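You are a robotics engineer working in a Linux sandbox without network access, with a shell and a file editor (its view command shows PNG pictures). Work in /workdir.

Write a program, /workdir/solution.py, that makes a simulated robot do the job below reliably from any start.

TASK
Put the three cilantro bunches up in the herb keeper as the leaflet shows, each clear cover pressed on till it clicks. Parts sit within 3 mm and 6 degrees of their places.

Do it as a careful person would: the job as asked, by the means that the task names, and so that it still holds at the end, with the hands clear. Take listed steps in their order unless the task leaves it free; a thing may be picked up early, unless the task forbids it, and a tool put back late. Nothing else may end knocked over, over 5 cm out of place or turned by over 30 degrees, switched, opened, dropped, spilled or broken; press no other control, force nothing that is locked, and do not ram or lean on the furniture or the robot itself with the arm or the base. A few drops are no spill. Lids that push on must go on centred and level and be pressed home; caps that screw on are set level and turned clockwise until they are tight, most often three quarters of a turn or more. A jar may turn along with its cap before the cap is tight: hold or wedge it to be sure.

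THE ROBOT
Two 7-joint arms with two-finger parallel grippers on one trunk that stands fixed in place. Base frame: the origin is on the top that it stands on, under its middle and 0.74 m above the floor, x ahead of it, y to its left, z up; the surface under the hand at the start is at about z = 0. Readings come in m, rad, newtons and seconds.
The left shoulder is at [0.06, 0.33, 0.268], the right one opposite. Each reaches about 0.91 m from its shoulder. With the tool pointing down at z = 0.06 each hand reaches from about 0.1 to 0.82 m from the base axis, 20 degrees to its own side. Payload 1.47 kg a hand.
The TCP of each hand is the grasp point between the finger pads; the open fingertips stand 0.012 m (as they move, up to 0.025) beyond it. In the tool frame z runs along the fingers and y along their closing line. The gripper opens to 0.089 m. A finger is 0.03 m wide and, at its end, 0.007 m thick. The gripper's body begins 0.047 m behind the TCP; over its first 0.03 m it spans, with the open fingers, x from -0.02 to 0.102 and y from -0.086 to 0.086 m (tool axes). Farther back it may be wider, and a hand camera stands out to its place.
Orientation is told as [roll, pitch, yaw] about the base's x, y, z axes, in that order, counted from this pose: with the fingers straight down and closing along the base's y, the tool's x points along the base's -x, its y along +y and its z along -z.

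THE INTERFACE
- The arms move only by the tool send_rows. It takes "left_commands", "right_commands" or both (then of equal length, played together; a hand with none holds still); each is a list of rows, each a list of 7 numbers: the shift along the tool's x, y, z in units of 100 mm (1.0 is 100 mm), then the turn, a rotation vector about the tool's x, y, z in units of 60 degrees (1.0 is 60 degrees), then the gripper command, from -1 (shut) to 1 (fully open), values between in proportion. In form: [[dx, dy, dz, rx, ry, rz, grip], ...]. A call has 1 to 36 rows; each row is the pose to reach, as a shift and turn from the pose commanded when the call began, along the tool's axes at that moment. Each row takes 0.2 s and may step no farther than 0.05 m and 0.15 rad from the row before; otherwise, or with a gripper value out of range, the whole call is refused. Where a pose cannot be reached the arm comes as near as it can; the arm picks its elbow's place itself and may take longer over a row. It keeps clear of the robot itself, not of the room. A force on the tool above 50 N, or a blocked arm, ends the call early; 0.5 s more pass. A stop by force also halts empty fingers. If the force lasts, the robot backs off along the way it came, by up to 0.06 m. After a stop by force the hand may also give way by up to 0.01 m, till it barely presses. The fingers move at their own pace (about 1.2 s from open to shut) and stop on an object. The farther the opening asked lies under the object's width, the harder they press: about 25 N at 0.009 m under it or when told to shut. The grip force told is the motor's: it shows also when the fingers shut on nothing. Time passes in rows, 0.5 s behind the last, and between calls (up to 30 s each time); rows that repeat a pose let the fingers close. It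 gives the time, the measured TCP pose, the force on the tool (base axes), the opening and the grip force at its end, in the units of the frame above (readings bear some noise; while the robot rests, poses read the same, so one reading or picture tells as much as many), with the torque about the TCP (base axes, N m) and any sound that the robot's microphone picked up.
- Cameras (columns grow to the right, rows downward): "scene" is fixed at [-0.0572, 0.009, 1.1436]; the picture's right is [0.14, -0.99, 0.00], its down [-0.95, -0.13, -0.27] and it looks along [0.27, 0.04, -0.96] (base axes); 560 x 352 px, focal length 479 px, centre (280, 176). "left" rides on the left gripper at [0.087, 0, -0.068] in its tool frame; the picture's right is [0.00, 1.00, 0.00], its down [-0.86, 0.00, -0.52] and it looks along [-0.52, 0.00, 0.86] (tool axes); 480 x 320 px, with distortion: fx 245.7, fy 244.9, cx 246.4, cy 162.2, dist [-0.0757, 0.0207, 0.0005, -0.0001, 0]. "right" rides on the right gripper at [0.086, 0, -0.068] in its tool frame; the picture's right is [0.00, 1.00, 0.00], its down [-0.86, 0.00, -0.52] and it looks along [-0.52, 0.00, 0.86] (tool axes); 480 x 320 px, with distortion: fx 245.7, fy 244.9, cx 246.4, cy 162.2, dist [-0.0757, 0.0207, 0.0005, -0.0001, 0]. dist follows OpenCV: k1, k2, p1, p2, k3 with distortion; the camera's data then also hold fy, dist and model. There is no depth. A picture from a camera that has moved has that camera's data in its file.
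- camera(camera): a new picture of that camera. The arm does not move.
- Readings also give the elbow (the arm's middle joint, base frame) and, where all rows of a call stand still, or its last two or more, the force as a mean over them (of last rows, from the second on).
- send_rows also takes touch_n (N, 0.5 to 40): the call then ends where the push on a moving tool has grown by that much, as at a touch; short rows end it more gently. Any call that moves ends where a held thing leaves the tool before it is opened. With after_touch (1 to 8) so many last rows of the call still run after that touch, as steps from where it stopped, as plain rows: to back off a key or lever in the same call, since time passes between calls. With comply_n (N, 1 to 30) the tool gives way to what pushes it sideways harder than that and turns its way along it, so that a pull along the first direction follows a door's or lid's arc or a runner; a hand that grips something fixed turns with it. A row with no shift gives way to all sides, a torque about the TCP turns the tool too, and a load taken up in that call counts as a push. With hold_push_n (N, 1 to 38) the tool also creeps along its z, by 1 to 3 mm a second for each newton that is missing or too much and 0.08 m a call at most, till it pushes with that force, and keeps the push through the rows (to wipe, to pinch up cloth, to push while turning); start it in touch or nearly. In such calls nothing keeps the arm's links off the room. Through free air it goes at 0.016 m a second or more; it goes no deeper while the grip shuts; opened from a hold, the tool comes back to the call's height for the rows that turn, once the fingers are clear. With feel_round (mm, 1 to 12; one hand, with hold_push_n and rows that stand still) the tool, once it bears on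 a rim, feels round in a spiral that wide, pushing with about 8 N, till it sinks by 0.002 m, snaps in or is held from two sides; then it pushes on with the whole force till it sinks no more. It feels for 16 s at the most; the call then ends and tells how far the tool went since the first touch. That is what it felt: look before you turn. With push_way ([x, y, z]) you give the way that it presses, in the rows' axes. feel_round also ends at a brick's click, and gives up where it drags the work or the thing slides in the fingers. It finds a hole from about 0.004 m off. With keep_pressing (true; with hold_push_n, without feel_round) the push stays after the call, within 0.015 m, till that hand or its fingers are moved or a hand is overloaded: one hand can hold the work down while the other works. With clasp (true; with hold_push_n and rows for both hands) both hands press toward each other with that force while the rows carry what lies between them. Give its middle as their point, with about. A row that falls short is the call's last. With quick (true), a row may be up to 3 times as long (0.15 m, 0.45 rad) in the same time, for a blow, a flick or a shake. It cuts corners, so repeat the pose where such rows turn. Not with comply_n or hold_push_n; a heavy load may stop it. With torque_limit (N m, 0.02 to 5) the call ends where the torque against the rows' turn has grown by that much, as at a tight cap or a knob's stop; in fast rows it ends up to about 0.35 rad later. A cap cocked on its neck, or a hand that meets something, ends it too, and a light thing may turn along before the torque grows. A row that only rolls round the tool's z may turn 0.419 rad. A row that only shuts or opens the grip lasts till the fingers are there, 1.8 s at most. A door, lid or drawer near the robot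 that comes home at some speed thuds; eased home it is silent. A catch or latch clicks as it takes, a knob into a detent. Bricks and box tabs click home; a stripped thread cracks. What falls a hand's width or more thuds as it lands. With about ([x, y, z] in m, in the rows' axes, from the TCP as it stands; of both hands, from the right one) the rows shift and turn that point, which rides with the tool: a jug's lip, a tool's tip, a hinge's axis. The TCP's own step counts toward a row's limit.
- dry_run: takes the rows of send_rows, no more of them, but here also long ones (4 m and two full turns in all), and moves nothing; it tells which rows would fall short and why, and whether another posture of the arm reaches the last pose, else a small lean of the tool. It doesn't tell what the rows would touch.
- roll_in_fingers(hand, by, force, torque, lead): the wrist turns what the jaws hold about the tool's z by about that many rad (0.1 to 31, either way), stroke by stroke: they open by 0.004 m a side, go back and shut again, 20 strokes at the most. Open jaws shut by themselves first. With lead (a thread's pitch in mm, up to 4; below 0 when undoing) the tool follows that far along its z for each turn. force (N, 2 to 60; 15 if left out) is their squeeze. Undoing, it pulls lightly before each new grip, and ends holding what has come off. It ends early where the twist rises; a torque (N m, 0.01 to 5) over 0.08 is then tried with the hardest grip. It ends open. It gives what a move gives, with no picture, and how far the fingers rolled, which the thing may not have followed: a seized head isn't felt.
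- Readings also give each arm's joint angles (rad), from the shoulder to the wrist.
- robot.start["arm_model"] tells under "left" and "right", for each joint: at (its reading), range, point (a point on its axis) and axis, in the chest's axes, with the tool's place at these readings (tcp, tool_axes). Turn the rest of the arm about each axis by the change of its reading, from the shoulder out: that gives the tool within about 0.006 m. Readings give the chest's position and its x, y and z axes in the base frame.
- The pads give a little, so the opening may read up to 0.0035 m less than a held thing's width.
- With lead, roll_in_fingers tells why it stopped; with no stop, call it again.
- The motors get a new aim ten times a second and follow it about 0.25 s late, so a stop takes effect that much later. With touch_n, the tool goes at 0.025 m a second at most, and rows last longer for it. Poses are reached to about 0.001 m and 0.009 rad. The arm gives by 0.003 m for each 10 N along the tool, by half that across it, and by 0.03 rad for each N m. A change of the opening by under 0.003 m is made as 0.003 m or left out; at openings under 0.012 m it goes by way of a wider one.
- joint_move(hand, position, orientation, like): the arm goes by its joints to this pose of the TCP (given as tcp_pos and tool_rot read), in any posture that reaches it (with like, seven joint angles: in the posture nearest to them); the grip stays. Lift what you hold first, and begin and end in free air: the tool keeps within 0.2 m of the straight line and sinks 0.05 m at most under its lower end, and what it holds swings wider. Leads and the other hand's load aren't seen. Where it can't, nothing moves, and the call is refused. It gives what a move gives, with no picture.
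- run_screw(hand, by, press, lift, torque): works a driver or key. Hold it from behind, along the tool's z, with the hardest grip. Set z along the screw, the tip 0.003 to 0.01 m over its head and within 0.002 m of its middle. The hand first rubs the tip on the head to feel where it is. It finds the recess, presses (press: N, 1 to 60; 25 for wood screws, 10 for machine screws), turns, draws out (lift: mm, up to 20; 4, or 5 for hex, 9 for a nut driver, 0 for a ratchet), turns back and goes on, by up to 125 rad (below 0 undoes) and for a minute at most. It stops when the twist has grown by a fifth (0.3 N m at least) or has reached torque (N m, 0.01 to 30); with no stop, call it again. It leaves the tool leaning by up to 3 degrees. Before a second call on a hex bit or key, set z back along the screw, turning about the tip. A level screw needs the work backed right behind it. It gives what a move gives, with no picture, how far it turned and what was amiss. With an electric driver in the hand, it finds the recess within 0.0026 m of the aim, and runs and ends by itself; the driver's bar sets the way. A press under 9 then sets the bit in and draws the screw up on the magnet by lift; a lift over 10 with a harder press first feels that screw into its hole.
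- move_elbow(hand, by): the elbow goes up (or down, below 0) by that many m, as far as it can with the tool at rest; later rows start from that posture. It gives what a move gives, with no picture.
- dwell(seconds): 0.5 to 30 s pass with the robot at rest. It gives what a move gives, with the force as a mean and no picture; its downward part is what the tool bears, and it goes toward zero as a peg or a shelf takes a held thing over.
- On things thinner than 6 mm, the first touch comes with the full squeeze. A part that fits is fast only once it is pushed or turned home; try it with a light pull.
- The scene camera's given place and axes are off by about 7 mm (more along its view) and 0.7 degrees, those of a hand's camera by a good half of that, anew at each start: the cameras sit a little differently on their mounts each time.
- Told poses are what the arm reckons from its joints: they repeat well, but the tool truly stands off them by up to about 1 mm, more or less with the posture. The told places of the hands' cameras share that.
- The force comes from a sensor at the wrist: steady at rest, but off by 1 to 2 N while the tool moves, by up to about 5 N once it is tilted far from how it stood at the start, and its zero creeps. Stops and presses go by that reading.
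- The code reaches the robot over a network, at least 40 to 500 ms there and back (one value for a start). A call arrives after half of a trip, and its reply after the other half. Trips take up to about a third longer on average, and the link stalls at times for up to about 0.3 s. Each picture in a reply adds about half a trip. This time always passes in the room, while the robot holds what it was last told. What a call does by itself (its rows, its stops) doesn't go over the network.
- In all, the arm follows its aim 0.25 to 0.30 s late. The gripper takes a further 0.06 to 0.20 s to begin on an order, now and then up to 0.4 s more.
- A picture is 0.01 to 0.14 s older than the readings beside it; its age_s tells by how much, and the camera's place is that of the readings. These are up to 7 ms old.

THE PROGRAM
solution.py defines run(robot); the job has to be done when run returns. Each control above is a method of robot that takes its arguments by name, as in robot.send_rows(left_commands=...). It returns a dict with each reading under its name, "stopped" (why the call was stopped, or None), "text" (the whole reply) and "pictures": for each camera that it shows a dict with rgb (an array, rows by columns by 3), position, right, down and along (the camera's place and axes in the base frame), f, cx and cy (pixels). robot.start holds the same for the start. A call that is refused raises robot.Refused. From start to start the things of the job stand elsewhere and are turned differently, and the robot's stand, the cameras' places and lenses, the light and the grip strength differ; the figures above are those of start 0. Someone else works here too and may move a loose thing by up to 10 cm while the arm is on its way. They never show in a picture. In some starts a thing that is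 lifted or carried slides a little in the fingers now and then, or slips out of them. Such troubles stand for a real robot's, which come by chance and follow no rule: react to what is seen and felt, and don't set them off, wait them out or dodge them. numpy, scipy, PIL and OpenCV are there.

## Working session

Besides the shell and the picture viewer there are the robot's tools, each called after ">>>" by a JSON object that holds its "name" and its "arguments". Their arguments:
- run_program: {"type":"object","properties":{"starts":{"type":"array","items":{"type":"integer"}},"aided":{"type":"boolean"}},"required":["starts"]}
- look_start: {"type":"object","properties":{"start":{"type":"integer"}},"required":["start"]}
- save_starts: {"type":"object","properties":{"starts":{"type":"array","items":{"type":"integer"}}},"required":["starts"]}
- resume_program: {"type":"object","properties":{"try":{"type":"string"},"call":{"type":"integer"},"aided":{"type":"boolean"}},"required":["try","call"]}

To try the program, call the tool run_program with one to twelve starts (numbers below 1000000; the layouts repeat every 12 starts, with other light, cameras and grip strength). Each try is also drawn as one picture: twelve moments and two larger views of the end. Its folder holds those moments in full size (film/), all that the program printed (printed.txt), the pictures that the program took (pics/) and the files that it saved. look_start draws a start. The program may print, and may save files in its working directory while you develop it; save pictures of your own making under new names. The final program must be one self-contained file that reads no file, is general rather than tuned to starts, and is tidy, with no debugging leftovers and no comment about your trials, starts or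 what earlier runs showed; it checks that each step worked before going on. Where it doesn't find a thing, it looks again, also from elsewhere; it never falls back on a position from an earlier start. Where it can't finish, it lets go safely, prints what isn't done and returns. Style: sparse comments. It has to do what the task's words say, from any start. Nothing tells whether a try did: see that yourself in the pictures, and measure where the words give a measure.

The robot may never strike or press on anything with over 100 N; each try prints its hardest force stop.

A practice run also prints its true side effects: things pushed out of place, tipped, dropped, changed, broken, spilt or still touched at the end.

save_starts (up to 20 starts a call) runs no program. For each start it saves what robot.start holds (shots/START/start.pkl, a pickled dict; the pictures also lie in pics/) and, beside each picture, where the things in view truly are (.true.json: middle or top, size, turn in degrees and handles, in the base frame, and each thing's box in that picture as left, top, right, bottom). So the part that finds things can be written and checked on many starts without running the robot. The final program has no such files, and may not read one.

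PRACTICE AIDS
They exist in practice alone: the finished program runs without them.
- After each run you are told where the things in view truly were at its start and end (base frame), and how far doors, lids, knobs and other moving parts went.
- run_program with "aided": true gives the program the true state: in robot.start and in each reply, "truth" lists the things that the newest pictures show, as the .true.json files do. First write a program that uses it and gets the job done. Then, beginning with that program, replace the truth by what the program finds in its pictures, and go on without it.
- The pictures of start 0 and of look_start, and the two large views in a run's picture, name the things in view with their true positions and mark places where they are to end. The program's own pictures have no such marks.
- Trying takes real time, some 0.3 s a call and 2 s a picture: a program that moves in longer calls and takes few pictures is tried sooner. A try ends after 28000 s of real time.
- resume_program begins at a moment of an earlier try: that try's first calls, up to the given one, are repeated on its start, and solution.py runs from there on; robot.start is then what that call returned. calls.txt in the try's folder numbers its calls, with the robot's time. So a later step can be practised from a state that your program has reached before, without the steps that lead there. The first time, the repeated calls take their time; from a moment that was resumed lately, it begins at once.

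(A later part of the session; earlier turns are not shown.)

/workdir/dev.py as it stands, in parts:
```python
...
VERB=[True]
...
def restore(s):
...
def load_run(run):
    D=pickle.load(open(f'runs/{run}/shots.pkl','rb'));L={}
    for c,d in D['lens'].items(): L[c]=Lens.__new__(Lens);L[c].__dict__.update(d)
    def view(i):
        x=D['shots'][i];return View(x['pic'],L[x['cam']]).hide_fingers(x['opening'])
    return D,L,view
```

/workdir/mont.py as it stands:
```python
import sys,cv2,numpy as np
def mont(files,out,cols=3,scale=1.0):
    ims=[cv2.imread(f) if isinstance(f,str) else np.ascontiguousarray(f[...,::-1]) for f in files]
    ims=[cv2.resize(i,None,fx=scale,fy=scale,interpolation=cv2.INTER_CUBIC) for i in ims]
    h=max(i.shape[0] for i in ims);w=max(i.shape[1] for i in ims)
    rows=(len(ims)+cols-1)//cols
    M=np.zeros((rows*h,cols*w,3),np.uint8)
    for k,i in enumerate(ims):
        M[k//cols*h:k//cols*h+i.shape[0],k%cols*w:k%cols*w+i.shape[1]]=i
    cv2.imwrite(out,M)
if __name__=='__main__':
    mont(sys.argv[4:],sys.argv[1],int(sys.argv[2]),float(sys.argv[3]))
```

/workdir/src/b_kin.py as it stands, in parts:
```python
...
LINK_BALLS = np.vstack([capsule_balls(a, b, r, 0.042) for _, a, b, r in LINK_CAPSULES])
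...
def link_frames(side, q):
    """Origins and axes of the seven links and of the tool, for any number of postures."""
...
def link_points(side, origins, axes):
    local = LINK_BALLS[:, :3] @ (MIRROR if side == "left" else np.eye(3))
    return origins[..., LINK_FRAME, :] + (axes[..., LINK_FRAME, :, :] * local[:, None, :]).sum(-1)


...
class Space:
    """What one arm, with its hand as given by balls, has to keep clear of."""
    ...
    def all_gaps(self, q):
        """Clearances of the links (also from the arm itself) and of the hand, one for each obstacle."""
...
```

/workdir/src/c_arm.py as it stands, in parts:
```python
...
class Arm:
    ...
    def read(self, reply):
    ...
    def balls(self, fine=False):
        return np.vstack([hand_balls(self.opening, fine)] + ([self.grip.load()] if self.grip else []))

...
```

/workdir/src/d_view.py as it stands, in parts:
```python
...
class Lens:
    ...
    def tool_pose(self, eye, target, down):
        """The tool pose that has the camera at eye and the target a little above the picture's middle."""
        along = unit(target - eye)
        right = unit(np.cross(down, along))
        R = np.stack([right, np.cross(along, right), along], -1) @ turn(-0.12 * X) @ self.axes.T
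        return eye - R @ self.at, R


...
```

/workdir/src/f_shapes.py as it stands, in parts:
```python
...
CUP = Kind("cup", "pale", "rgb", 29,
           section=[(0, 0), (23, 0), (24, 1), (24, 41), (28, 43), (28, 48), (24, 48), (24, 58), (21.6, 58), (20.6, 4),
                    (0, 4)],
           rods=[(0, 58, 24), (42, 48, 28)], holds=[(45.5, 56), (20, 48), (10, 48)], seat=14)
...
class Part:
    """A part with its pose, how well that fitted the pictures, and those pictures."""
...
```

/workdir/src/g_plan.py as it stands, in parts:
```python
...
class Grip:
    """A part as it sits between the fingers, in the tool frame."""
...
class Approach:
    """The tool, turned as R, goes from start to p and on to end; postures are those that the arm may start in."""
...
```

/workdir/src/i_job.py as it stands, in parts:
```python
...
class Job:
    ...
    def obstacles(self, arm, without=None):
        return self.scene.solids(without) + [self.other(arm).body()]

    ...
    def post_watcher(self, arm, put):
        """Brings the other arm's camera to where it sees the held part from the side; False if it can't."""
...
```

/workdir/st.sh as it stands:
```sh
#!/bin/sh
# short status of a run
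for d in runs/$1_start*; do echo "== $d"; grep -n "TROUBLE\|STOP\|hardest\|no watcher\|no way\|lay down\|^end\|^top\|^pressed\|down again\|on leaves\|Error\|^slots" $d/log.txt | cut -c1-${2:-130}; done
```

```bash
cd /workdir; cp -r src src_v5; ./st.sh 029 150
```

```text
== runs/029_start114
95:no way right 1
139:no watcher
171:lay down [0.28, 0.25, 0.038] [1.0, 0.0, 0.0]
319:lay down [0.58, -0.37, 0.0035] [0.0, 0.0, 1.0]
510:down again [0.1, -0.3, 2.9] [1.0, 0.7, 1.2]
588:down again [-3.5, -2.3, 1.7] [0.9, 1.2, 2.2]
605:top cover [0.3989, -0.1598, 0.2249]
609:pressed [4.5, -4.7, 0.2]
614:top cover [0.5144, 0.3396, -0.5751]
618:pressed [5.2, 3.7, -0.2]
622:top cover [0.6299, -0.061, -0.2751]
627:pressed [6.0, 3.1, -0.1]
628:slots [4, 4, 4]
630:end cpu 191.2771 MB 301 t 1346.9
== runs/029_start118
108:TROUBLE the cup could not be gripped [0.2851, 0.226, 0.0399]
180:lay down [0.3, 0.25, 0.038] [1.0, 0.0, 0.0]
241:lay down [0.3, 0.25, 0.038] [1.0, 0.0, 0.0]
449:lay down [0.58, -0.37, 0.0035] [0.0, 0.0, 1.0]
715:top cover [0.7, 0.2, 1.3]
719:pressed [2.7, 2.5, 0.1]
759:  STOP call 571 send_rows stopped in row 3 (right hand): it sank and bears again, or is held from two sides; the commanded pose is now the measure
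761:down again [-2.0, 2.3, 3.5] [0.4, 0.4, 1.7]
800:top cover [0.3, -0.0, 1.6]
804:pressed [2.2, 1.4, -0.1]
817:top cover [0.4885, -0.2098, 0.9249]
822:pressed [4.8, -4.1, 0.8]
827:top cover [0.4421, 0.09, 0.4249]
831:pressed [5.5, 4.3, 0.3]
835:top cover [0.6957, 0.4899, 0.2249]
840:pressed [4.1, 3.0, 0.2]
841:slots [4, 4, 4]
843:end cpu 177.3958 MB 331 t 1438.3
== runs/029_start121
94:no way right 1
282:  STOP call 207 send_rows stopped in row 3 (left hand): it sank and bears again, or is held from two sides; the commanded pose is now the measured
284:down again [-0.6191, -0.5187, -0.7388] [0.2, 0.0, 0.7]
478:  STOP call 357 send_rows stopped in row 3 (right hand): it sank and bears again, or is held from two sides; the commanded pose is now the measure
480:down again [2.1, -3.0, 0.8] [-0.7, 0.8, 2.3]
485:top cover [0.7, -0.0, 1.2]
489:pressed [0.3744, 0.7545, -0.2751]
523:down again [-0.1, 0.6, 19.2] [-0.7, 0.5, 2.6]
588:top cover [0.1744, -0.4455, 0.0249]
593:pressed [4.9, -3.5, 0.2]
598:top cover [0.5088, 0.0539, 0.1249]
602:pressed [4.5, 3.5, 0.2]
606:top cover [0.5433, -0.1468, 0.1249]
610:pressed [5.5, 2.9, 0.5]
611:slots [4, 4, 4]
613:end cpu 158.6456 MB 310 t 1038.2
== runs/029_start122
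100:TROUBLE the cup could not be gripped [0.2263, 0.1879, 0.0393]
203:lay down [0.3, 0.198, 0.038] [1.0, 0.0, 0.0]
274:  STOP call 214 send_rows stopped in row 3 (left hand): it sank and bears again, or is held from two sides; the commanded pose is now the measured
276:down again [0.2, 0.3, -3.3] [0.3, 0.9, 0.7]
588:top cover [0.4563, -0.2268, 0.4249]
592:pressed [4.2, -5.1, 0.6]
597:top cover [-0.0476, 0.7732, 0.3249]
601:pressed [3.5, 2.7, 0.1]
605:top cover [-0.0514, 0.3732, 0.2249]
609:pressed [3.6, 2.9, 0.3]
610:slots [4, 4, 4]
612:end cpu 196.1298 MB 296 t 1095.5
== runs/029_start127
136:  STOP call 108 send_rows stopped in row 3 (left hand): it sank and bears again, or is held from two sides; the commanded pose is now the measured
138:down again [-1.7, -3.1, -1.0] [0.1, 0.4, 0.3]
213:down again [1.9, 0.2, -1.8] [-1.1, -0.4, 6.9]
273:lay down [0.32, 0.187, 0.0334] [1.0, 0.0, 0.0]
276:TROUBLE the stem holder slipped out of the fingers [0.321, 0.1863, 0.0656]
569:  STOP call 445 send_rows stopped in row 3 (right hand): it sank and bears again, or is held from two sides; the commanded pose is now the measure
571:down again [-1.2, -0.3, 1.5] [-0.9, 0.6, 1.5]
588:top cover [0.033, -0.2649, -0.4751]
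592:pressed [3.0, -3.5, -0.6]
597:top cover [0.3306, 0.1351, 0.5249]
601:pressed [4.8, 4.1, 0.7]
605:top cover [-0.0718, 0.335, 0.3249]
609:pressed [4.2, 3.1, 0.6]
610:slots [4, 4, 4]
612:end cpu 108.7338 MB 302 t 954.9
== runs/029_start128
165:no way right 12
177:lay down [0.2, 0.007, 0.028] [1.0, 0.0, 0.0]
213:down again [-0.0096, -0.7651, -0.8355] [-5.0, 8.7, 10.3]
493:  STOP call 398 joint_move stopped (right hand): the held thing left the tool; the commanded pose is now the measured one [1.119, -1.045, -0.436, 
494:TROUBLE the cover slipped out of the fingers [0.5692, -0.2858, 0.2513]
529:top cover [0.3197, -0.3958, 0.5249]
533:pressed [3.7, -3.4, 0.3]
536:slots [4, 3, 3]
627:  STOP call 495 joint_move stopped (right hand): the held thing left the tool; the commanded pose is now the measured one [0.894, -0.965, -0.382, 
628:TROUBLE the cover slipped out of the fingers [0.6292, -0.2882, 0.2016]
686:top cover [0.3197, -0.5958, 0.6249]
690:pressed [5.0, -4.2, 0.9]
695:top cover [0.0105, 0.3037, -0.2751]
699:pressed [3.0, 2.9, 0.0]
703:top cover [0.5013, 0.3032, -0.0751]
708:pressed [4.1, 2.1, -0.1]
709:slots [4, 4, 4]
711:end cpu 199.7109 MB 309 t 1255.4
== runs/029_start129
91:no way right 1
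158:down again [-0.4, -1.4, -0.1] [-1.3, -0.7, 7.5]
213:down again [-0.9, 0.5, -3.7] [0.9, -0.1, 8.5]
257:lay down [0.58, -0.43, 0.0035] [0.0, 0.0, 1.0]
282:TROUBLE the bunch is not where it was [0.2856, -0.3719, 0.0398]
377:TROUBLE the bunch is not where it was [0.2913, -0.3006, 0.0228]
433:no way left 1
434:no way left 3
484:down again [1.3, -0.5, 20.6] [0.3, -0.5, 1.1]
486:TROUBLE there is no way to the keeper with the cover None
488:lay down [0.3275, -0.41, 0.038] [1.0, 0.0, 0.0]
503:top cover [0.2189, -0.692, -0.0751]
507:pressed [3.9, -2.9, 0.0]
510:slots [4, 3, 3]
594:top cover [0.4189, -0.192, 0.4249]
598:pressed [4.2, -2.7, 0.7]
603:top cover [0.7341, 0.3079, 0.0249]
607:pressed [4.0, 3.1, 0.4]
611:top cover [1.0, 0.4, 0.0]
615:pressed [4.8, 2.3, 0.1]
616:slots [4, 4, 4]
618:end cpu 188.4141 MB 304 t 1167.0
== runs/029_start143
129:  STOP call 104 joint_move stopped (right hand): the force on the tool passed its limit at 50 N (the readings are from after the stop); the comman
130:TROUBLE the arm was stopped on its way: stopped (right hand): the force on the tool passed its limit at 50 N (the readings are from after the stop
133:lay down [0.28, 0.167, 0.039] [0.0, 0.0, 1.0]
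139:  NOTE call 125 hardest press of base, trunk or arm so far: 45 N
140:  STOP call 125 joint_move stopped (right hand): the arm was blocked; the commanded pose is now the measured one [-0.66, -0.881, 0.269, 2.129, 0.2
141:TROUBLE the arm was stopped on its way: stopped (right hand): the arm was blocked; the commanded pose is now the measured one [-0.1861, -0.3204, 0
187:  STOP call 163 send_rows stopped in row 3 (left hand): it sank and bears again, or is held from two sides; the commanded pose is now the measured
188:push 8 {'feel_round': 4} [0.3508, -0.0764, 0.0641] [-0.5, 0.2, 0.6] the left tool went since the first touch: [0.0011, -0.0012, -0.0016]|hardest p
189:down again [1.5, -0.8, -0.5] [-0.5, 0.2, 0.6]
215:lay down [0.28, 0.167, 0.038] [1.0, 0.0, 0.0]
291:no way right 1
302:  STOP call 257 send_rows stopped in row 3 (left hand): it sank and bears again, or is held from two sides; the commanded pose is now the measured
303:push 8 {'feel_round': 4} [0.3464, -0.0754, 0.0971] [0.3, -0.5, 0.7] the left tool went since the first touch: [0.0008, 0.0012, -0.0089]|hardest pr
304:down again [1.3, -0.5, -2.5] [0.3, -0.5, 0.7]
361:  STOP call 303 joint_move stopped (right hand): the held thing left the tool; the commanded pose is now the measured one [0.972, -0.995, -0.403, 
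362:TROUBLE the cover slipped out of the fingers [0.5305, -0.4103, 0.1825]
391:slots [2, 2, 2]
552:TROUBLE the cover is not where it was [0.7469, -0.3994, 0.0282]
583:push 13 {} [0.346, 0.0224, 0.1448] [0.4, 0.7, 11.1] hardest press of base, trunk or arm so far: 45 N|stops so far: 2, the hardest at 50 N
585:push 20 {} [0.3464, 0.0227, 0.1437] [-0.6, -1.0, 18.3] heard: snap|hardest press of base, trunk or arm so far: 45 N|stops so far: 2, the hardest a
626:push 13 {} [0.352, -0.0756, 0.1607] [-1.4, 1.2, 12.5] hardest press of base, trunk or arm so far: 45 N|stops so far: 2, the hardest at 50 N
628:push 20 {} [0.3541, -0.0753, 0.1593] [-0.3, 1.3, 19.0] heard: snap|hardest press of base, trunk or arm so far: 45 N|stops so far: 2, the hardest a
635:TROUBLE the cover is not where it was [0.3855, -0.3321, 0.0396]
667:push 13 {} [0.3531, -0.1626, 0.1368] [-0.8, 0.7, 12.6] hardest press of base, trunk or arm so far: 45 N|stops so far: 2, the hardest at 50 N
669:push 20 {} [0.3534, -0.1629, 0.1357] [-1.7, -0.4, 19.1] heard: snap|hardest press of base, trunk or arm so far: 45 N|stops so far: 2, the hardest 
683:top cover [0.4297, -0.1229, 0.3249]
685:push 13 {} [0.3514, 0.0085, 0.1986] [-1.0, 0.5, 12.3] hardest press of base, trunk or arm so far: 45 N|stops so far: 2, the hardest at 50 N
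686:push 22 {} [0.3522, 0.0064, 0.1984] [-2.3, 0.2, 21.8] hardest press of base, trunk or arm so far: 45 N|stops so far: 2, the hardest at 50 N
688:push 34 {} [0.3533, 0.0058, 0.1987] [-5.0, 3.1, 34.4] hardest press of base, trunk or arm so far: 45 N|stops so far: 2, the hardest at 50 N
689:pressed [3.1, -3.7, 0.4]
694:top cover [0.537, 0.3769, -0.0751]
695:push 13 {} [0.3516, -0.0744, 0.1981] [-2.1, 0.3, 13.1] hardest press of base, trunk or arm so far: 45 N|stops so far: 2, the hardest at 50 N
696:push 22 {} [0.3524, -0.0731, 0.1981] [-3.7, -1.0, 21.8] hardest press of base, trunk or arm so far: 45 N|stops so far: 2, the hardest at 50 N
697:push 34 {} [0.3536, -0.0725, 0.1982] [-6.0, -2.4, 34.0] hardest press of base, trunk or arm so far: 45 N|stops so far: 2, the hardest at 50 N
698:pressed [3.6, 3.0, -0.1]
702:top cover [0.5442, 0.2766, 0.1249]
703:push 13 {} [0.3513, -0.1594, 0.1981] [-2.0, 0.2, 12.0] hardest press of base, trunk or arm so far: 45 N|stops so far: 2, the hardest at 50 N
704:push 22 {} [0.3525, -0.1586, 0.1982] [-4.7, -0.9, 21.8] hardest press of base, trunk or arm so far: 45 N|stops so far: 2, the hardest at 50 N
705:push 34 {} [0.3534, -0.1578, 0.1982] [-7.1, -1.4, 34.3] hardest press of base, trunk or arm so far: 45 N|stops so far: 2, the hardest at 50 N
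706:pressed [3.6, 2.7, -0.1]
707:slots [4, 4, 4]
709:end cpu 224.4918 MB 310 t 1289.5
```

```bash
cd /workdir; sed -n '96,146p' runs/029_start143/log.txt | cut -c1-420 | grep -v "^confirm\|  pic"
```

```text
hold [0.3, 1.1, 0.4] 0.2726
   TRUE held cup [0.35, -0.16, 0.105] tilt 0 est-true [0.2, 0.1, 0.9] 0.2
base from here [0.4, 2.0, 4.3, -0.2] 0.4758
  MOVED call 74 send_rows keeper cup [0.35, -0.16, 0.043] 0
down [0.2, -0.4, 1.2] [-0.2, -0.4, -0.1]
   TRUE put cup [0.35, -0.16, 0.043] tilt 0 est-true [-0.7, 1.3, -0.2] 1.1
seated cup 0.5335 0.15 [-0.0004, 0.0018, -0.0002] [0.0156, -0.011, 0.9998]
travel right 1 miss 0.0083 t 151.3
travel left 1 miss 0.1322 t 155.0
travel left 1 miss 0.0692 t 159.0
travel left 3 miss 0.0119 t 167.1
loose cu(272,110,38|0|0.62) st(390,108,26|0|0.68) bu(283,-367,30|87|0.55) bu(283,-442,27|89|0.52) bu(283,-291,29|89|0.53) co(438,-331,36|89|0.62) co(442,-524,34|90|0.54) co(494,-220,37|91|0.51) cu(260,416,27|84|0.74) st(373,377,24|22|0.79) st(345,295,28|0|0.82) cpu 40
  snap 1
take left cup [0.2717, 0.1104, 0.0376] [0.0019, 0.0068, 1.0] grip [0.0, 0.0, 0.0211] [0.0, 0.0, -1.0] costs 0.0 0.296 R [-0.0019, -0.0068, -1.0] [-0.766, 0.6428, -0.0029]
travel left 1 miss 0.0159 t 171.2
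   TRUE before cup [0.272, 0.11, 0.039] tilt 0 est-true [0.0, 0.3, -0.1] 0.3
at part [-0.2881, 0.5503, -0.7164] [-0.2, -0.1, -0.1]
shut 0.0549 19.6 [-1.1, 0.2, 2.8]
lifted 0.0549 16.8 [-0.5, -0.3, -0.6]
refused 1 [0.2, 0.2, 0.9, 2.0, 1.3, -0.1, 2.1] [0.4, 1.0, 1.2, 1.4, 2.2, -1.3, 1.4]
refused 2 [0.2, 0.2, 0.9, 2.0, 1.3, -0.1, 2.1] [0.3, 0.6, 1.0, 1.7, 1.8, -0.7, 1.8]
travel left 1 miss 0.0299 t 194.1
put 1 0.5756 [0.0, 0.0, -1.0] [-0.9848, 0.1736, 0.0]
  STOP call 104 joint_move stopped (right hand): the force on the tool passed its limit at 50 N (the readings are from after the stop); the commanded pose is now the measured one [0.377, 0.995, 1.14, 1.379, 2.241, -1.326, 1.372] [-0.588, -0.929, -0.12, 1.6, -0.819, 1.761, 0.173]
TROUBLE the arm was stopped on its way: stopped (right hand): the force on the tool passed its limit at 50 N (the readings are from after the stop); the commanded pose is now the measured one [0.0022, -0.5763, 0.694]
travel right 2 miss 0.0066 t 229.6
travel left 1 miss 0.0047 t 232.4
lay down [0.28, 0.167, 0.039] [0.0, 0.0, 1.0]
  MOVED call 110 send_rows keeper cup [0.28, 0.167, 0.039] 1
travel left 2 miss 0.0078 t 253.3
travel right 3 miss 0.0626 t 270.9
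loose st(390,108,26|0|0.68) bu(283,-367,30|87|0.55) bu(283,-442,27|89|0.52) bu(283,-291,29|89|0.53) co(438,-331,36|89|0.62) co(442,-524,34|90|0.54) co(494,-220,37|91|0.51) cu(260,416,27|84|0.74) st(373,377,24|22|0.79) st(345,295,28|0|0.82) cu(280,167,39|0|0.00) cpu 69
  NOTE call 125 hardest press of base, trunk or arm so far: 45 N
  STOP call 125 joint_move stopped (right hand): the arm was blocked; the commanded pose is now the measured one [-0.66, -0.881, 0.269, 2.129, 0.216, 1.871, 1.672] [-1.328, -0.009, -1.22, 1.819, -0.901, 2.651, 1.721]
TROUBLE the arm was stopped on its way: stopped (right hand): the arm was blocked; the commanded pose is now the measured one [-0.1861, -0.3204, 0.4856]
loose st(390,108,26|0|0.68) bu(283,-367,30|87|0.55) bu(283,-442,27|89|0.52) bu(283,-291,29|89|0.53) co(438,-331,36|89|0.62) co(442,-524,34|90|0.54) co(494,-220,37|91|0.51) cu(260,416,27|84|0.74) st(373,377,24|22|0.79) st(345,295,28|0|0.82) cu(280,167,39|0|0.00) cpu 93
travel right 4 miss 0.0073 t 314.6
travel left 1 miss 0.0106 t 316.3
travel left 1 miss 0.0181 t 318.6
```

```bash
cd /workdir; grep "^10[0-9] \|^12[0-6] " runs/029_start143/calls.txt | tr '\n' ';'; cat > t9.py <<'E'
exec(open('dev.py').read())
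D,L,view=load_run('029_start143')
j=restore(D['snaps'][1]);a=j.left;j.right.lens=L['right'];a.lens=L['left'];j.right.opening=.0888
a.q=np.array([0.377, 0.995, 1.14, 1.379, 2.241, -1.326, 1.372]);a.p,a.R=tool_pose('left',a.q);a.opening=.055
a.grip=Grip(Part(CUP,np.array([0,0,.0211]),-Z),.056);j.scene.loose=j.scene.loose[1:]
print(j.right.q,j.right.p,j.scene.edges,a.p)
put=Approach(0,None,a.R,a.p,a.p-[0,0,a.p[2]-.0641],a.p,.07)
old=j.right.joint_line
def jl(q):
    Q=np.linspace(j.right.q,q,7);print('to',q);print(tool_pose('right',Q)[0].round(2).tolist());return old(q)
j.right.joint_line=jl
j.post_watcher(a,put)
print(tool_pose('right',np.array([-0.588, -0.929, -0.12, 1.6, -0.819, 1.761, 0.173])))
E
python3 t9.py
```

```text
100 194.1 s joint_move;101 214.4 s joint_move;102 219.4 s joint_move;103 221.8 s joint_move;104 223.6 s joint_move;105 224.8 s dwell;106 227.5 s joint_move;107 229.6 s joint_move;108 232.4 s joint_move;109 236.5 s send_rows;120 267.7 s joint_move;121 269.0 s joint_move;122 270.9 s joint_move;123 271.1 s camera;124 297.4 s joint_move;125 299.1 s joint_move;126 300.2 s dwell;[-0.449 -0.845  0.183  2.135  0.141  1.841  1.283] [ 0.2702 -0.3406  0.4195] (np.float64(0.44600000000000006), np.float64(-0.5930000000000002)) [ 0.35   -0.076   0.1266]
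to [-0.8595  0.2779  1.0162  1.9979  0.3001  1.3732  0.8845]
[[0.27, -0.34, 0.42], [0.32, -0.33, 0.38], [0.37, -0.32, 0.34], [0.4, -0.3, 0.29], [0.42, -0.27, 0.25], [0.44, -0.23, 0.21], [0.45, -0.19, 0.2]]
travel right 1 miss 0.0 t 0
watcher [0.6186, -0.6624, 0.4226] 0.29 across 0.6052 sight 0.0149 behind 1.0
(array([ 0.0024, -0.5758,  0.6944]), array([[ 0.2789, -0.9566, -0.084 ],
       [-0.6277, -0.1154, -0.7699],
       [ 0.7268,  0.2674, -0.6326]]))
```

```bash
cd /workdir; cat > t9.py <<'E'
exec(open('dev.py').read())
D,L,view=load_run('029_start143');VERB[0]=False
qs=np.array([-0.588, -0.929, -0.12, 1.6, -0.819, 1.761, 0.173])
for i in range(len(D['shots'])):
    if 74<D['shots'][i]['call']<130: print(i,D['shots'][i]['call'],np.round(D['shots'][i]['q']['right'],3))
j=restore(D['snaps'][1]);a=j.left;j.right.lens=L['right'];a.lens=L['left'];j.right.opening=.0888
a.q=np.array([0.377, 0.995, 1.14, 1.379, 2.241, -1.326, 1.372]);a.p,a.R=tool_pose('left',a.q);a.opening=.0549
a.R=Rotation.from_matrix(np.c_[[-0.9848, 0.1736, 0.0],[.1736,.9848,0],[0,0,-1]]).as_matrix()
a.grip=Grip(Part(CUP,np.array([0,0,.0211]),-Z),.056);j.scene.loose=j.scene.loose[1:]
put=Approach(0,None,a.R,a.p,a.p-[0,0,a.p[2]-.0641],a.p,.07)
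old=Space.route
def rt(s,start,goal,margin=.022):
    t=time.time();w=old(s,start,goal,margin)
    if w is not None:
        Q=np.vstack([np.linspace(x,y,30) for x,y in zip([start]+w,w)]);d=np.abs(Q-qs).max(1).min();print(len(w),round(d,2),'%.1fs'%(time.time()-t),np.round(w,2).tolist() if d<.6 else '')
    else: print('none %.1fs'%(time.time()-t))
    if time.time()-T0>100: sys.exit()
    return None
Space.route=rt;T0=time.time()
j.post_watcher(a,put)
E
python3 t9.py 2>&1 | head -40
```

```text
27 77 [-0.387  0.222  0.265  1.937  0.36   1.588  1.285]
28 78 [-0.387  0.222  0.265  1.937  0.36   1.588  1.285]
29 81 [-0.449 -0.845  0.183  2.135  0.141  1.841  1.283]
30 83 [-0.449 -0.845  0.183  2.135  0.141  1.841  1.283]
31 87 [-0.449 -0.845  0.183  2.135  0.141  1.841  1.283]
32 91 [-0.449 -0.845  0.183  2.135  0.141  1.841  1.283]
33 123 [-0.803 -0.185 -2.532  2.674  1.077  2.527  0.302]
1 1.0 0.0s 
1 1.11 0.0s 
1 1.01 0.0s 
3 1.03 0.4s 
none 7.5s
4 0.77 5.7s 
1 1.11 0.0s 
1 1.04 0.0s 
1 1.04 0.0s 
2 1.02 0.3s 
2 1.01 0.1s 
1 1.0 0.0s 
1 0.97 0.0s 
3 1.02 0.5s 
2 1.11 0.1s 
1 0.98 0.0s 
1 1.11 0.0s 
3 1.11 2.9s 
2 1.11 0.2s 
2 0.8 0.1s 
2 0.79 0.1s 
3 0.88 3.2s 
1 1.11 0.0s 
1 1.07 0.0s 
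1 0.55 0.0s [[-0.41, 0.26, 0.21, 2.14, -2.51, -1.19, -1.67]]
3 0.61 0.3s 
1 1.11 0.0s 
3 0.65 0.4s 
1 0.6 0.0s 
3 0.69 0.3s 
```

```bash
cd /workdir; cat > t10.py <<'E'
exec(open('dev.py').read())
D,L,view=load_run('029_start143');VERB[0]=False
j=restore(D['snaps'][1]);a=j.right;a.opening=.0888
sp=Space('right',j.obstacles(a),a.balls(True))
for q in ([-0.588, -0.929, -0.12, 1.6, -0.819, 1.761, 0.173],[-1.328, -0.009, -1.22, 1.819, -0.901, 2.651, 1.721]):
    A,H=sp.all_gaps(np.array(q));print(A.argmin(),A.min(),H.argmin(),H.min(),len(H));o,R=link_frames('right',np.array(q));print(o.round(3).tolist());print((link_points('right',o,R)[:,1]-LINK_BALLS[:,3]).min())
E
python3 t10.py; grep -h "^travel" runs/029_*/log.txt runs/024_*/log.txt | awk '{n[$3]++; if($5>0.1)a++; if($5>0.2)b++; if($5>0.5)c++; t++} END{for(k in n)print k,n[k]; print t,a,b,c}'; grep -h "^travel" runs/029_*/log.txt runs/024_*/log.txt | awk '$5>0.3' | head
```

```text
7 0.08811078877691893 3 -0.005454869746170484 40
[[0.06, -0.33, 0.268], [0.06, -0.33, 0.268], [-0.135, -0.2, 0.443], [-0.113, -0.222, 0.485], [-0.01, -0.34, 0.8], [-0.01, -0.34, 0.8], [0.015, -0.46, 0.789], [0.002, -0.576, 0.694]]
-0.4980798925375353
3 -0.009435377840818562 3 0.11898993209989121 40
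[[0.06, -0.33, 0.268], [0.06, -0.33, 0.268], [0.059, -0.327, 0.561], [0.016, -0.357, 0.561], [-0.275, -0.553, 0.553], [-0.275, -0.553, 0.553], [-0.27, -0.444, 0.497], [-0.186, -0.32, 0.486]]
-0.6024353778408188
1 1892
2 325
3 90
4 23
5 5
2335 146 4 1
travel right 4 miss 1.2965 t 713.7
```

```bash
cd /workdir; sed -n '92,97p' runs/029_start121/log.txt | cut -c1-200; echo; sed -n '100,112p' runs/029_start118/log.txt | cut -c1-260| grep -v "^confirm\|  pic"; echo; sed -n '93,101p' runs/029_start122/log.txt | cut -c1-260| grep -v "^confirm\|  pic"; echo;  sed -n '262,290p' runs/029_start127/log.txt | cut -c1-260| grep -v "^confirm\|  pic\|^travel"
```

```text
travel left 1 miss 0.1127 t 134.8
put 2 0.2386 [0.0, 0.0, -1.0] [0.866, -0.5, 0.0]
no way right 1
travel right 1 miss 0.0442 t 146.7
watcher [0.417, -0.8047, 0.4226] 0.29 across 0.5389 sight 0.0167 behind 1.0
  pic 25 call 70

take left cup [0.2851, 0.226, 0.0399] [-0.0025, 0.006, 1.0] grip [0.0, 0.0, 0.0211] [0.0, 0.0, -1.0] costs 0.0 0.482 R [0.0025, -0.006, -1.0] [-0.9397, -0.342, -0.0003]
travel left 1 miss 0.0988 t 151.6
   TRUE before cup [0.285, 0.227, 0.039] tilt 0 est-true [0.2, -1.0, 1.2] 0.4
  MOVED call 76 send_rows keeper cup [0.376, 0.266, 0.039] 0
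at part [0.1906, 0.1673, 0.3562] [-0.1, 0.1, 0.3]
shut 0.0467 0.0 [-0.1, 0.0, 0.4]
TROUBLE the cup could not be gripped [0.2851, 0.226, 0.0399]
travel left 1 miss 0.1284 t 174.5
travel left 1 miss 0.0781 t 177.3

take left cup [0.2263, 0.1879, 0.0393] [0.005, -0.0008, 1.0] grip [0.0, 0.0, 0.0211] [0.0, 0.0, -1.0] costs 0.0 0.5521 R [-0.005, 0.0008, -1.0] [-0.1736, 0.9848, 0.0017]
travel left 1 miss 0.0297 t 125.6
   TRUE before cup [0.227, 0.188, 0.039] tilt 0 est-true [-0.6, -0.2, 0.5] 0.3
  MOVED call 73 send_rows keeper cup [0.298, 0.184, 0.039] 0
at part [0.8, 0.2, 22.3] [-0.7, 0.1, 2.1]
TROUBLE the cup could not be gripped [0.2263, 0.1879, 0.0393]
travel left 1 miss 0.0294 t 140.3

  snap 5
take left stem holder [0.345, 0.3965, 0.022] [-0.1124, 0.9843, 0.1361] grip [0.0126, 0.0, 0.0077] [-0.9659, 0.0, 0.2588] costs 2.5509 0.5842 R [-0.044, 0.3854, -0.9217] [0.1046, -0.9158, -0.3879]
   TRUE before stem holder [0.345, 0.396, 0.022] tilt 83 est-true [-0.0, 0.6, -0.6] 81.9
at part [0.7682, -0.1281, 0.7185] [0.3, 0.6, -0.1]
shut 0.0452 24.4 [0.4, 0.7, 0.1]
lifted 0.0452 24.5 [0.1, 0.6, -0.6]
lay down [0.32, 0.187, 0.0334] [1.0, 0.0, 0.0]
  MOVED call 216 send_rows stem holder [0.318, 0.187, 0.037] 12
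  MOVED call 217 send_rows stem holder [0.316, 0.186, 0.033] 19
TROUBLE the stem holder slipped out of the fingers [0.321, 0.1863, 0.0656]
  MOVED call 219 dwell stem holder [0.316, 0.188, 0.028] 0
identify stem holder [0.3158, 0.1872, 0.0292] [0.0007, 0.0064, 1.0] 3 0.6669 met 0.8618 0.7137 1.0
loose bu(282,-355,29|91|0.73) bu(271,-430,28|91|0.75) bu(291,-281,29|90|0.74) co(448,-380,13|1|0.67) co(435,-469,13|1|0.55) co(532,-237,27|90|0.63) st(316,187,29|0|0.86) cpu 62
  snap 6
take left stem holder [0.3158, 0.1872, 0.0292] [0.0007, 0.0064, 1.0] grip [-0.0034, 0.0, 0.0186] [0.2588, 0.0, -0.9659] costs 0.048 0.2178 R [0.0878, -0.2494, -0.9644] [0.3305, -0.906, 0.2644]
```

```bash
cd /workdir; sed -n '248,296p;368,378p' runs/029_start129/log.txt | cut -c1-230| grep -v "  pic\|^travel\|^identify"
```

```text
confirm cover [0.4716, -0.4178, 0.0371] [0.2511, -0.9678, 0.0182] 1 met 0.7601 0.66
   TRUE before cover [0.484, -0.47, 0.038] tilt 90 est-true [-0.0, 1.1, 0.0] 89.1
at part [0.4494, 0.679, -0.2227] [0.5, 0.2, 0.3]
shut 0.0558 24.3 [0.2, 0.2, 0.6]
  MOVED call 193 send_rows clear cover [0.428, -0.272, 0.038] 90
  MOVED call 193 send_rows clear cover [0.418, -0.359, 0.038] 90
lifted 0.0558 24.2 [0.0, 0.2, -0.4]
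lay down [0.58, -0.43, 0.0035] [0.0, 0.0, 1.0]
confirm bunch [0.2874, -0.3052, 0.0279] [0.9942, -0.0806, -0.0716] 3 met 0.6368 0.6065
confirm bunch [0.2856, -0.3719, 0.0398] [0.9733, 0.0971, 0.2082] 2 met 0.7823 0.4216
confirm cover [0.3758, -0.2649, 0.0374] [0.9917, -0.1271, -0.02] 3 met 0.6408 0.6538
confirm cover [0.4319, -0.3083, 0.037] [-0.2826, -0.9592, -0.0013] 3 met 0.6037 0.6511
loose bu(283,-455,29|89|0.63) co(580,-430,4|0|0.00) bu(287,-305,28|94|0.64) bu(286,-372,40|78|0.78) co(376,-265,37|91|0.64) co(432,-308,37|90|0.60) cpu 84
confirm cover [0.58, -0.4317, 0.003] [0.0052, 0.0336, 0.9994] 3 met 0.59 0.6248
loose bu(283,-455,29|89|0.63) bu(287,-305,28|94|0.64) bu(286,-372,40|78|0.78) co(376,-265,37|91|0.64) co(432,-308,37|90|0.60) co(580,-432,3|2|0.59) cpu 85
  snap 6
take right bunch [0.2856, -0.3719, 0.0398] [0.9733, 0.0971, 0.2082] grip [-0.0091, 0.0, 0.0037] [-0.9063, 0.0, -0.4226] costs 0.003 0.2956 R [-0.2236, -0.0223, -0.9744] [-0.9696, -0.0967, 0.2247]
confirm bunch [0.286, -0.379, 0.0378] [0.9735, -0.0211, 0.2277] 1 met 0.7513 0.8811
TROUBLE the bunch is not where it was [0.2856, -0.3719, 0.0398]
confirm bunch [0.2836, -0.4546, 0.0283] [0.999, -0.0409, 0.0151] 3 met 0.7094 0.6918
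confirm bunch [0.2905, -0.3049, 0.0307] [0.9967, -0.0713, 0.0383] 3 met 0.7117 0.7245
confirm bunch [0.287, -0.3797, 0.0285] [0.9982, -0.0592, 0.0076] 3 met 0.6633 0.676
confirm cover [0.4324, -0.3081, 0.037] [-0.2626, -0.9647, -0.0204] 3 met 0.7198 0.688
loose co(376,-265,37|91|0.64) co(580,-432,3|2|0.59) bu(284,-455,28|89|0.71) bu(291,-305,31|88|0.71) bu(287,-380,29|90|0.66) co(432,-308,37|91|0.72) cpu 91
  snap 7
take right bunch [0.2836, -0.4546, 0.0283] [0.999, -0.0409, 0.0151] grip [-0.0097, 0.0, 0.0143] [-0.9659, 0.0, -0.2588] costs 0.6563 0.1862 R [-0.244, 0.01, -0.9697] [-0.9689, 0.0397, 0.2442]
confirm cover [0.3756, -0.2656, 0.0372] [0.9967, -0.0796, -0.0168] 3 met 0.597 0.7385
confirm cover [0.4315, -0.3086, 0.037] [-0.2739, -0.9617, 0.0083] 3 met 0.613 0.5766
loose co(580,-432,3|2|0.59) bu(291,-301,23|99|0.62) co(376,-266,37|91|0.60) co(431,-309,37|90|0.61) cpu 107
  snap 9
take right bunch [0.2913, -0.3006, 0.0228] [0.9856, 0.0431, -0.1633] grip [-0.0154, 0.0, 0.0127] [-0.9063, 0.0, -0.4226] costs 1.455 1.103 R [-0.5644, -0.0247, -0.8251] [-0.8243, -0.036, 0.565]
confirm bunch [0.2923, -0.3048, 0.024] [0.9843, -0.0401, -0.1717] 1 met 0.5751 0.0
TROUBLE the bunch is not where it was [0.2913, -0.3006, 0.0228]
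```

```bash
cd /workdir; for s in 114 118 121 122 127 128 129 143; do echo == $s; awk '/^take right cover|^take left cover/{on=1} /^take [a-z]* (bunch|cup|stem)/{on=0} on' runs/029_start$s/log.txt | grep "TRUE held\|TRUE leaning\|^down\|on leaves\|base from" | sed 's/TRUE //; s/est-true/e/; s/base from here/base/' | tr -s ' ' | tr '\n' ';' | sed 's/ held cover/\nheld/g' | cut -c1-330; echo; done
```

```text
== 114

held [0.35, 0.011, 0.263] tilt 1 e [0.9, -0.4, 3.1] 0.6;base [1.0, -1.0, -0.3, 0.7] 0.607; leaning bunch [0.351, 0.01, 0.09] tilt 0 e [-0.2, -0.1, -0.1] 3.5;down [0.9, -0.3, 21.9] [0.1, 0.3, -0.6];down again [0.1, -0.3, 2.9] [1.0, 0.7, 1.2];
held [0.349, -0.074, 0.263] tilt 0 e [-0.3, -1.8, 0.9] 0.9;base [2.0, -0.1, 1.4, 1.8] 0.6414; leaning bunch [0.349, -0.07, 0.09] tilt 6 e [-1.3, -1.7, -0.1] 3.5;down [-0.2, -1.1, 2.4] [-0.2, -0.3, 0.4];
held [0.348, -0.159, 0.263] tilt 1 e [-0.2, 0.2, -0.1] 2.1;base [1.7, -0.9, 4.0, 1.4] 0.6148; leaning bunch [0.346, -0.157, 0.09] tilt 7 e [1.1, 1.5, -0.2] 5.2;down [-0.1, -0.1, 10.3] [0.0, 0.1, -0.8];down again [-3.5, -2.3, 1.7] [0.9, 1.2, 2.2];base [0.6, -1.7, 1.5, -1.6] 0.6315;

== 118

held [0.351, 0.01, 0.264] tilt 1 e [2.9, 0.8, 1.4] 3.0;base [-0.2, -0.6, 0.8, 1.9] 0.7524; leaning bunch [0.352, 0.008, 0.09] tilt 4 e [0.3, 1.9, -0.1] 3.5;down [1.1, -0.0, 3.4] [0.1, 0.0, 0.3];
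held [0.35, -0.074, 0.263] tilt 1 e [0.0, 0.4, 1.3] 2.5;base [0.2, -1.9, 0.5, 0.5] 0.7246; leaning bunch [0.347, -0.071, 0.09] tilt 7 e [0.0, 0.2, -0.3] 7.0;down [-0.0, 0.9, 22.5] [0.0, 0.6, 0.0];down again [-2.0, 2.3, 3.5] [0.4, 0.4, 1.7];
held [0.35, -0.158, 0.262] tilt 1 e [2.1, -0.6, 1.6] 0.9;base [0.5, -1.7, -2.3, 1.5] 0.603; leaning bunch [0.347, -0.159, 0.09] tilt 7 e [0.5, 0.4, -0.1] 4.4;down [0.3, 0.1, 3.8] [-0.2, -1.1, 1.0];base [-0.0, -1.2, -1.0, -0.2] 0.696;

== 121

held [0.351, 0.009, 0.265] tilt 1 e [0.6, -1.7, -0.6] 0.7;base [-0.9, 1.9, 2.8, 0.7] 0.7413; leaning bunch [0.354, 0.011, 0.09] tilt 6 e [-0.2, -0.6, -0.1] 5.0;down [-0.0, 0.4, 19.4] [-0.6, 0.9, 1.7];down again [2.1, -3.0, 0.8] [-0.7, 0.8, 2.3];
held [0.349, -0.075, 0.263] tilt 2 e [0.0, -1.6, 0.0] 0.8;base [-0.4, 2.1, 2.8, 1.3] 0.7409; leaning bunch [0.347, -0.071, 0.09] tilt 7 e [0.9, -0.5, -0.3] 7.0;down [-0.1, 0.4, 19.6] [-0.4, 0.0, 2.0];down again [-0.1, 0.6, 19.2] [-0.7, 0.5, 2.6];
held [0.351, -0.074, 0.264] tilt 1 e [0.1, -1.9, -0.8] 0.5;base [-0.5, 1.5, 3.4, 0.6] 0.6773; leaning bunch [0.349, -0.071, 0.09] tilt 5 e [-0.5, -0.2, -0.3] 6.9;down [0.5, 0.1, 1.9] [-0.6, 0.5, 2.5];
held [0.349, -0.16, 0.262] tilt 2 e [-0.5, -0.1, -0.2] 1.1;base [-0.601, 0.8935, 0.3867, 0.4155] 0.6661; leaning bunch [0.348, -0.155, 0.09] tilt 7 e [-0.3, -1.4, -0.3] 7.0;down [0.3558, -0.2847, 0.5679] [-0.6, 0.4, 3.4];base [0.2685, 0.4839, 0.1464, -0.8686] 0.6729;

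== 122

held [0.299, 0.06, 0.263] tilt 1 e [-1.4, 1.2, 0.6] 1.2;base [-0.3, 0.5, -1.4, 0.5] 0.7167; leaning bunch [0.299, 0.065, 0.09] tilt 4 e [-0.5, -0.3, -0.3] 7.0;down [0.4, 0.7, 1.9] [-0.1, 0.4, 0.5];
held [0.3, -0.024, 0.263] tilt 1 e [0.1, -1.0, 0.1] 0.3;base [0.0, 0.9, -2.3, 1.1] 0.7246; leaning bunch [0.298, -0.021, 0.09] tilt 7 e [-1.4, -0.3, -0.3] 6.9;down [-0.3, 0.7, 2.2] [-0.8, 0.0, 0.8];
held [0.3, -0.11, 0.264] tilt 0 e [-0.8, -0.2, 0.0] 1.0;base [-0.2, -0.1, 1.1, 0.6] 0.6802; leaning bunch [0.298, -0.106, 0.09] tilt 7 e [-0.8, 0.2, -0.3] 7.0;down [0.0, 0.2, 1.3] [-1.1, -0.3, 0.7];base [0.1322, -0.2017, 0.2417, -0.8506] 0.6607;

== 127

held [0.351, 0.01, 0.264] tilt 1 e [1.2, -0.6, 0.6] 1.5;base [0.6229, 0.531, 0.08, 0.1382] 0.7632; leaning bunch [0.35, 0.012, 0.09] tilt 0 e [-0.0, -1.8, -0.0] 0.0;down [0.2, 0.1, 2.2] [-0.4, 0.1, 0.2];
held [0.351, -0.075, 0.263] tilt 0 e [-1.5, -1.4, -0.1] 2.4;base [-0.4, 0.9, -0.7, 1.5] 0.7277; leaning bunch [0.347, -0.071, 0.09] tilt 7 e [-0.5, -0.9, -0.3] 7.0;down [0.4, 0.1, 1.9] [-0.1, 0.0, 0.3];
held [0.35, -0.16, 0.259] tilt 1 e [-0.9, 0.9, -0.2] 0.8;base [-0.1, 0.6, -2.1, 0.0] 0.7959; leaning bunch [0.345, -0.156, 0.09] tilt 9 e [1.7, -0.6, -0.3] 6.9;down [-0.1, 0.4, 9.6] [-0.3, 0.3, 0.3];down again [-1.2, -0.3, 1.5] [-0.9, 0.6, 1.5];base [0.2, 0.3, -1.3, -0.5] 0.6976;

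== 128

held [0.35, 0.011, 0.263] tilt 1 e [1.4, -2.0, 1.6] 2.0;base [-0.9, -0.2, 2.3, 2.8] 0.7114; leaning bunch [0.348, 0.011, 0.09] tilt 0 e [2.5, -0.7, -0.0] 0.0;down [-0.1, 0.6, 2.7] [0.1, -0.3, 0.9];base [-0.6, 0.3, 5.4, -0.3] 0.6412;
held [0.351, -0.074, 0.257] tilt 0 e [-1.5, -0.2, 0.6] 0.3;base [-1.7, -0.8, 5.7, 0.9] 0.707; leaning bunch [0.347, -0.073, 0.09] tilt 7 e [-0.6, 0.6, -0.3] 6.9;down [0.5, 0.1, 2.6] [-0.3, -0.1, 1.0];
held [0.352, -0.16, 0.262] tilt 1 e [-2.4, 0.2, 1.8] 2.4;base [-1.7, -0.9, 3.2, 1.5] 0.6598; leaning bunch [0.346, -0.157, 0.09] tilt 7 e [0.4, 0.1, -0.3] 7.0;down [0.4, 0.3, 3.1] [0.1, 0.1, 1.2];base [-0.7, 0.6, 4.6, -1.0] 0.6053;

== 129

held [0.35, 0.012, 0.264] tilt 2 e [0.9, 2.2, 0.4] 0.7;base [0.2742, -0.5127, 0.054, 0.778] 0.7424; leaning bunch [0.347, 0.014, 0.09] tilt 7 e [0.2, 0.2, -0.3] 7.0;down [0.0, 0.0, 2.2] [-0.4, -0.5, 0.3];
held [0.35, -0.073, 0.263] tilt 0 e [-4.0, 0.0, 0.2] 4.0;base [-0.2, -0.2, -0.3, 1.0] 0.6773; leaning bunch [0.347, -0.072, 0.09] tilt 7 e [-0.3, 0.6, -0.3] 6.8;down [0.3, 0.9, 20.9] [0.2, -0.6, 0.7];down again [1.3, -0.5, 20.6] [0.3, -0.5, 1.1];base [-0.6128, -0.3475, 0.4325, -0.5881] 0.5651;
held [0.351, -0.074, 0.262] tilt 1 e [0.4, -0.6, 0.2] 0.9;base [-0.5, -0.4, -1.1, 0.6] 0.654; leaning bunch [0.354, -0.075, 0.09] tilt 7 e [1.0, 1.3, -0.3] 7.0;down [0.4, 0.6, 1.8] [0.0, -0.6, 0.2];
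held [0.351, -0.158, 0.263] tilt 1 e [-1.4, -1.1, -0.5] 0.5;base [-0.3013, -0.6534, 0.0598, 0.8379] 0.672; leaning bunch [0.351, -0.159, 0.09] tilt 0 e [-0.5, 0.4, -0.0] 0.2;down [-0.3, -0.2, 1.8] [-0.4, -0.5, 0.6];base [-0.4301, -0.5468, -0.2123, -0.5022] 0.5187;

== 143
base [1.5, 1.1, 3.3, -1.7] 0.6097;
held [0.35, 0.006, 0.262] tilt 2 e [0.9, 1.1, -0.2] 1.1;base [-0.6, 2.4, 0.4, 1.3] 0.6411; leaning bunch [0.347, 0.014, 0.09] tilt 7 e [1.3, -0.4, -0.3] 6.9;down [0.5, -0.3, 4.6] [0.3, 1.4, 0.9];
held [0.349, -0.075, 0.262] tilt 1 e [3.9, -0.9, 0.1] 1.8;base [0.3, -1.0, 0.2, -1.8] 0.5196; leaning bunch [0.349, -0.074, 0.09] tilt 0 e [1.0, -1.5, -0.0] 0.0;down [-0.1, 0.2, 2.8] [-0.1, 1.9, 0.4];
held [0.349, -0.159, 0.263] tilt 0 e [0.5, -1.2, 0.1] 0.3;base [-0.5869, 0.8045, 0.5607, 0.7288] 0.6922; leaning bunch [0.346, -0.155, 0.09] tilt 8 e [1.2, -1.8, -0.3] 6.9;down [0.2, -0.2, 1.9] [-0.6, 1.7, 0.5];base [1.4, 2.3, -0.4, 0.1] 0.5151;
```

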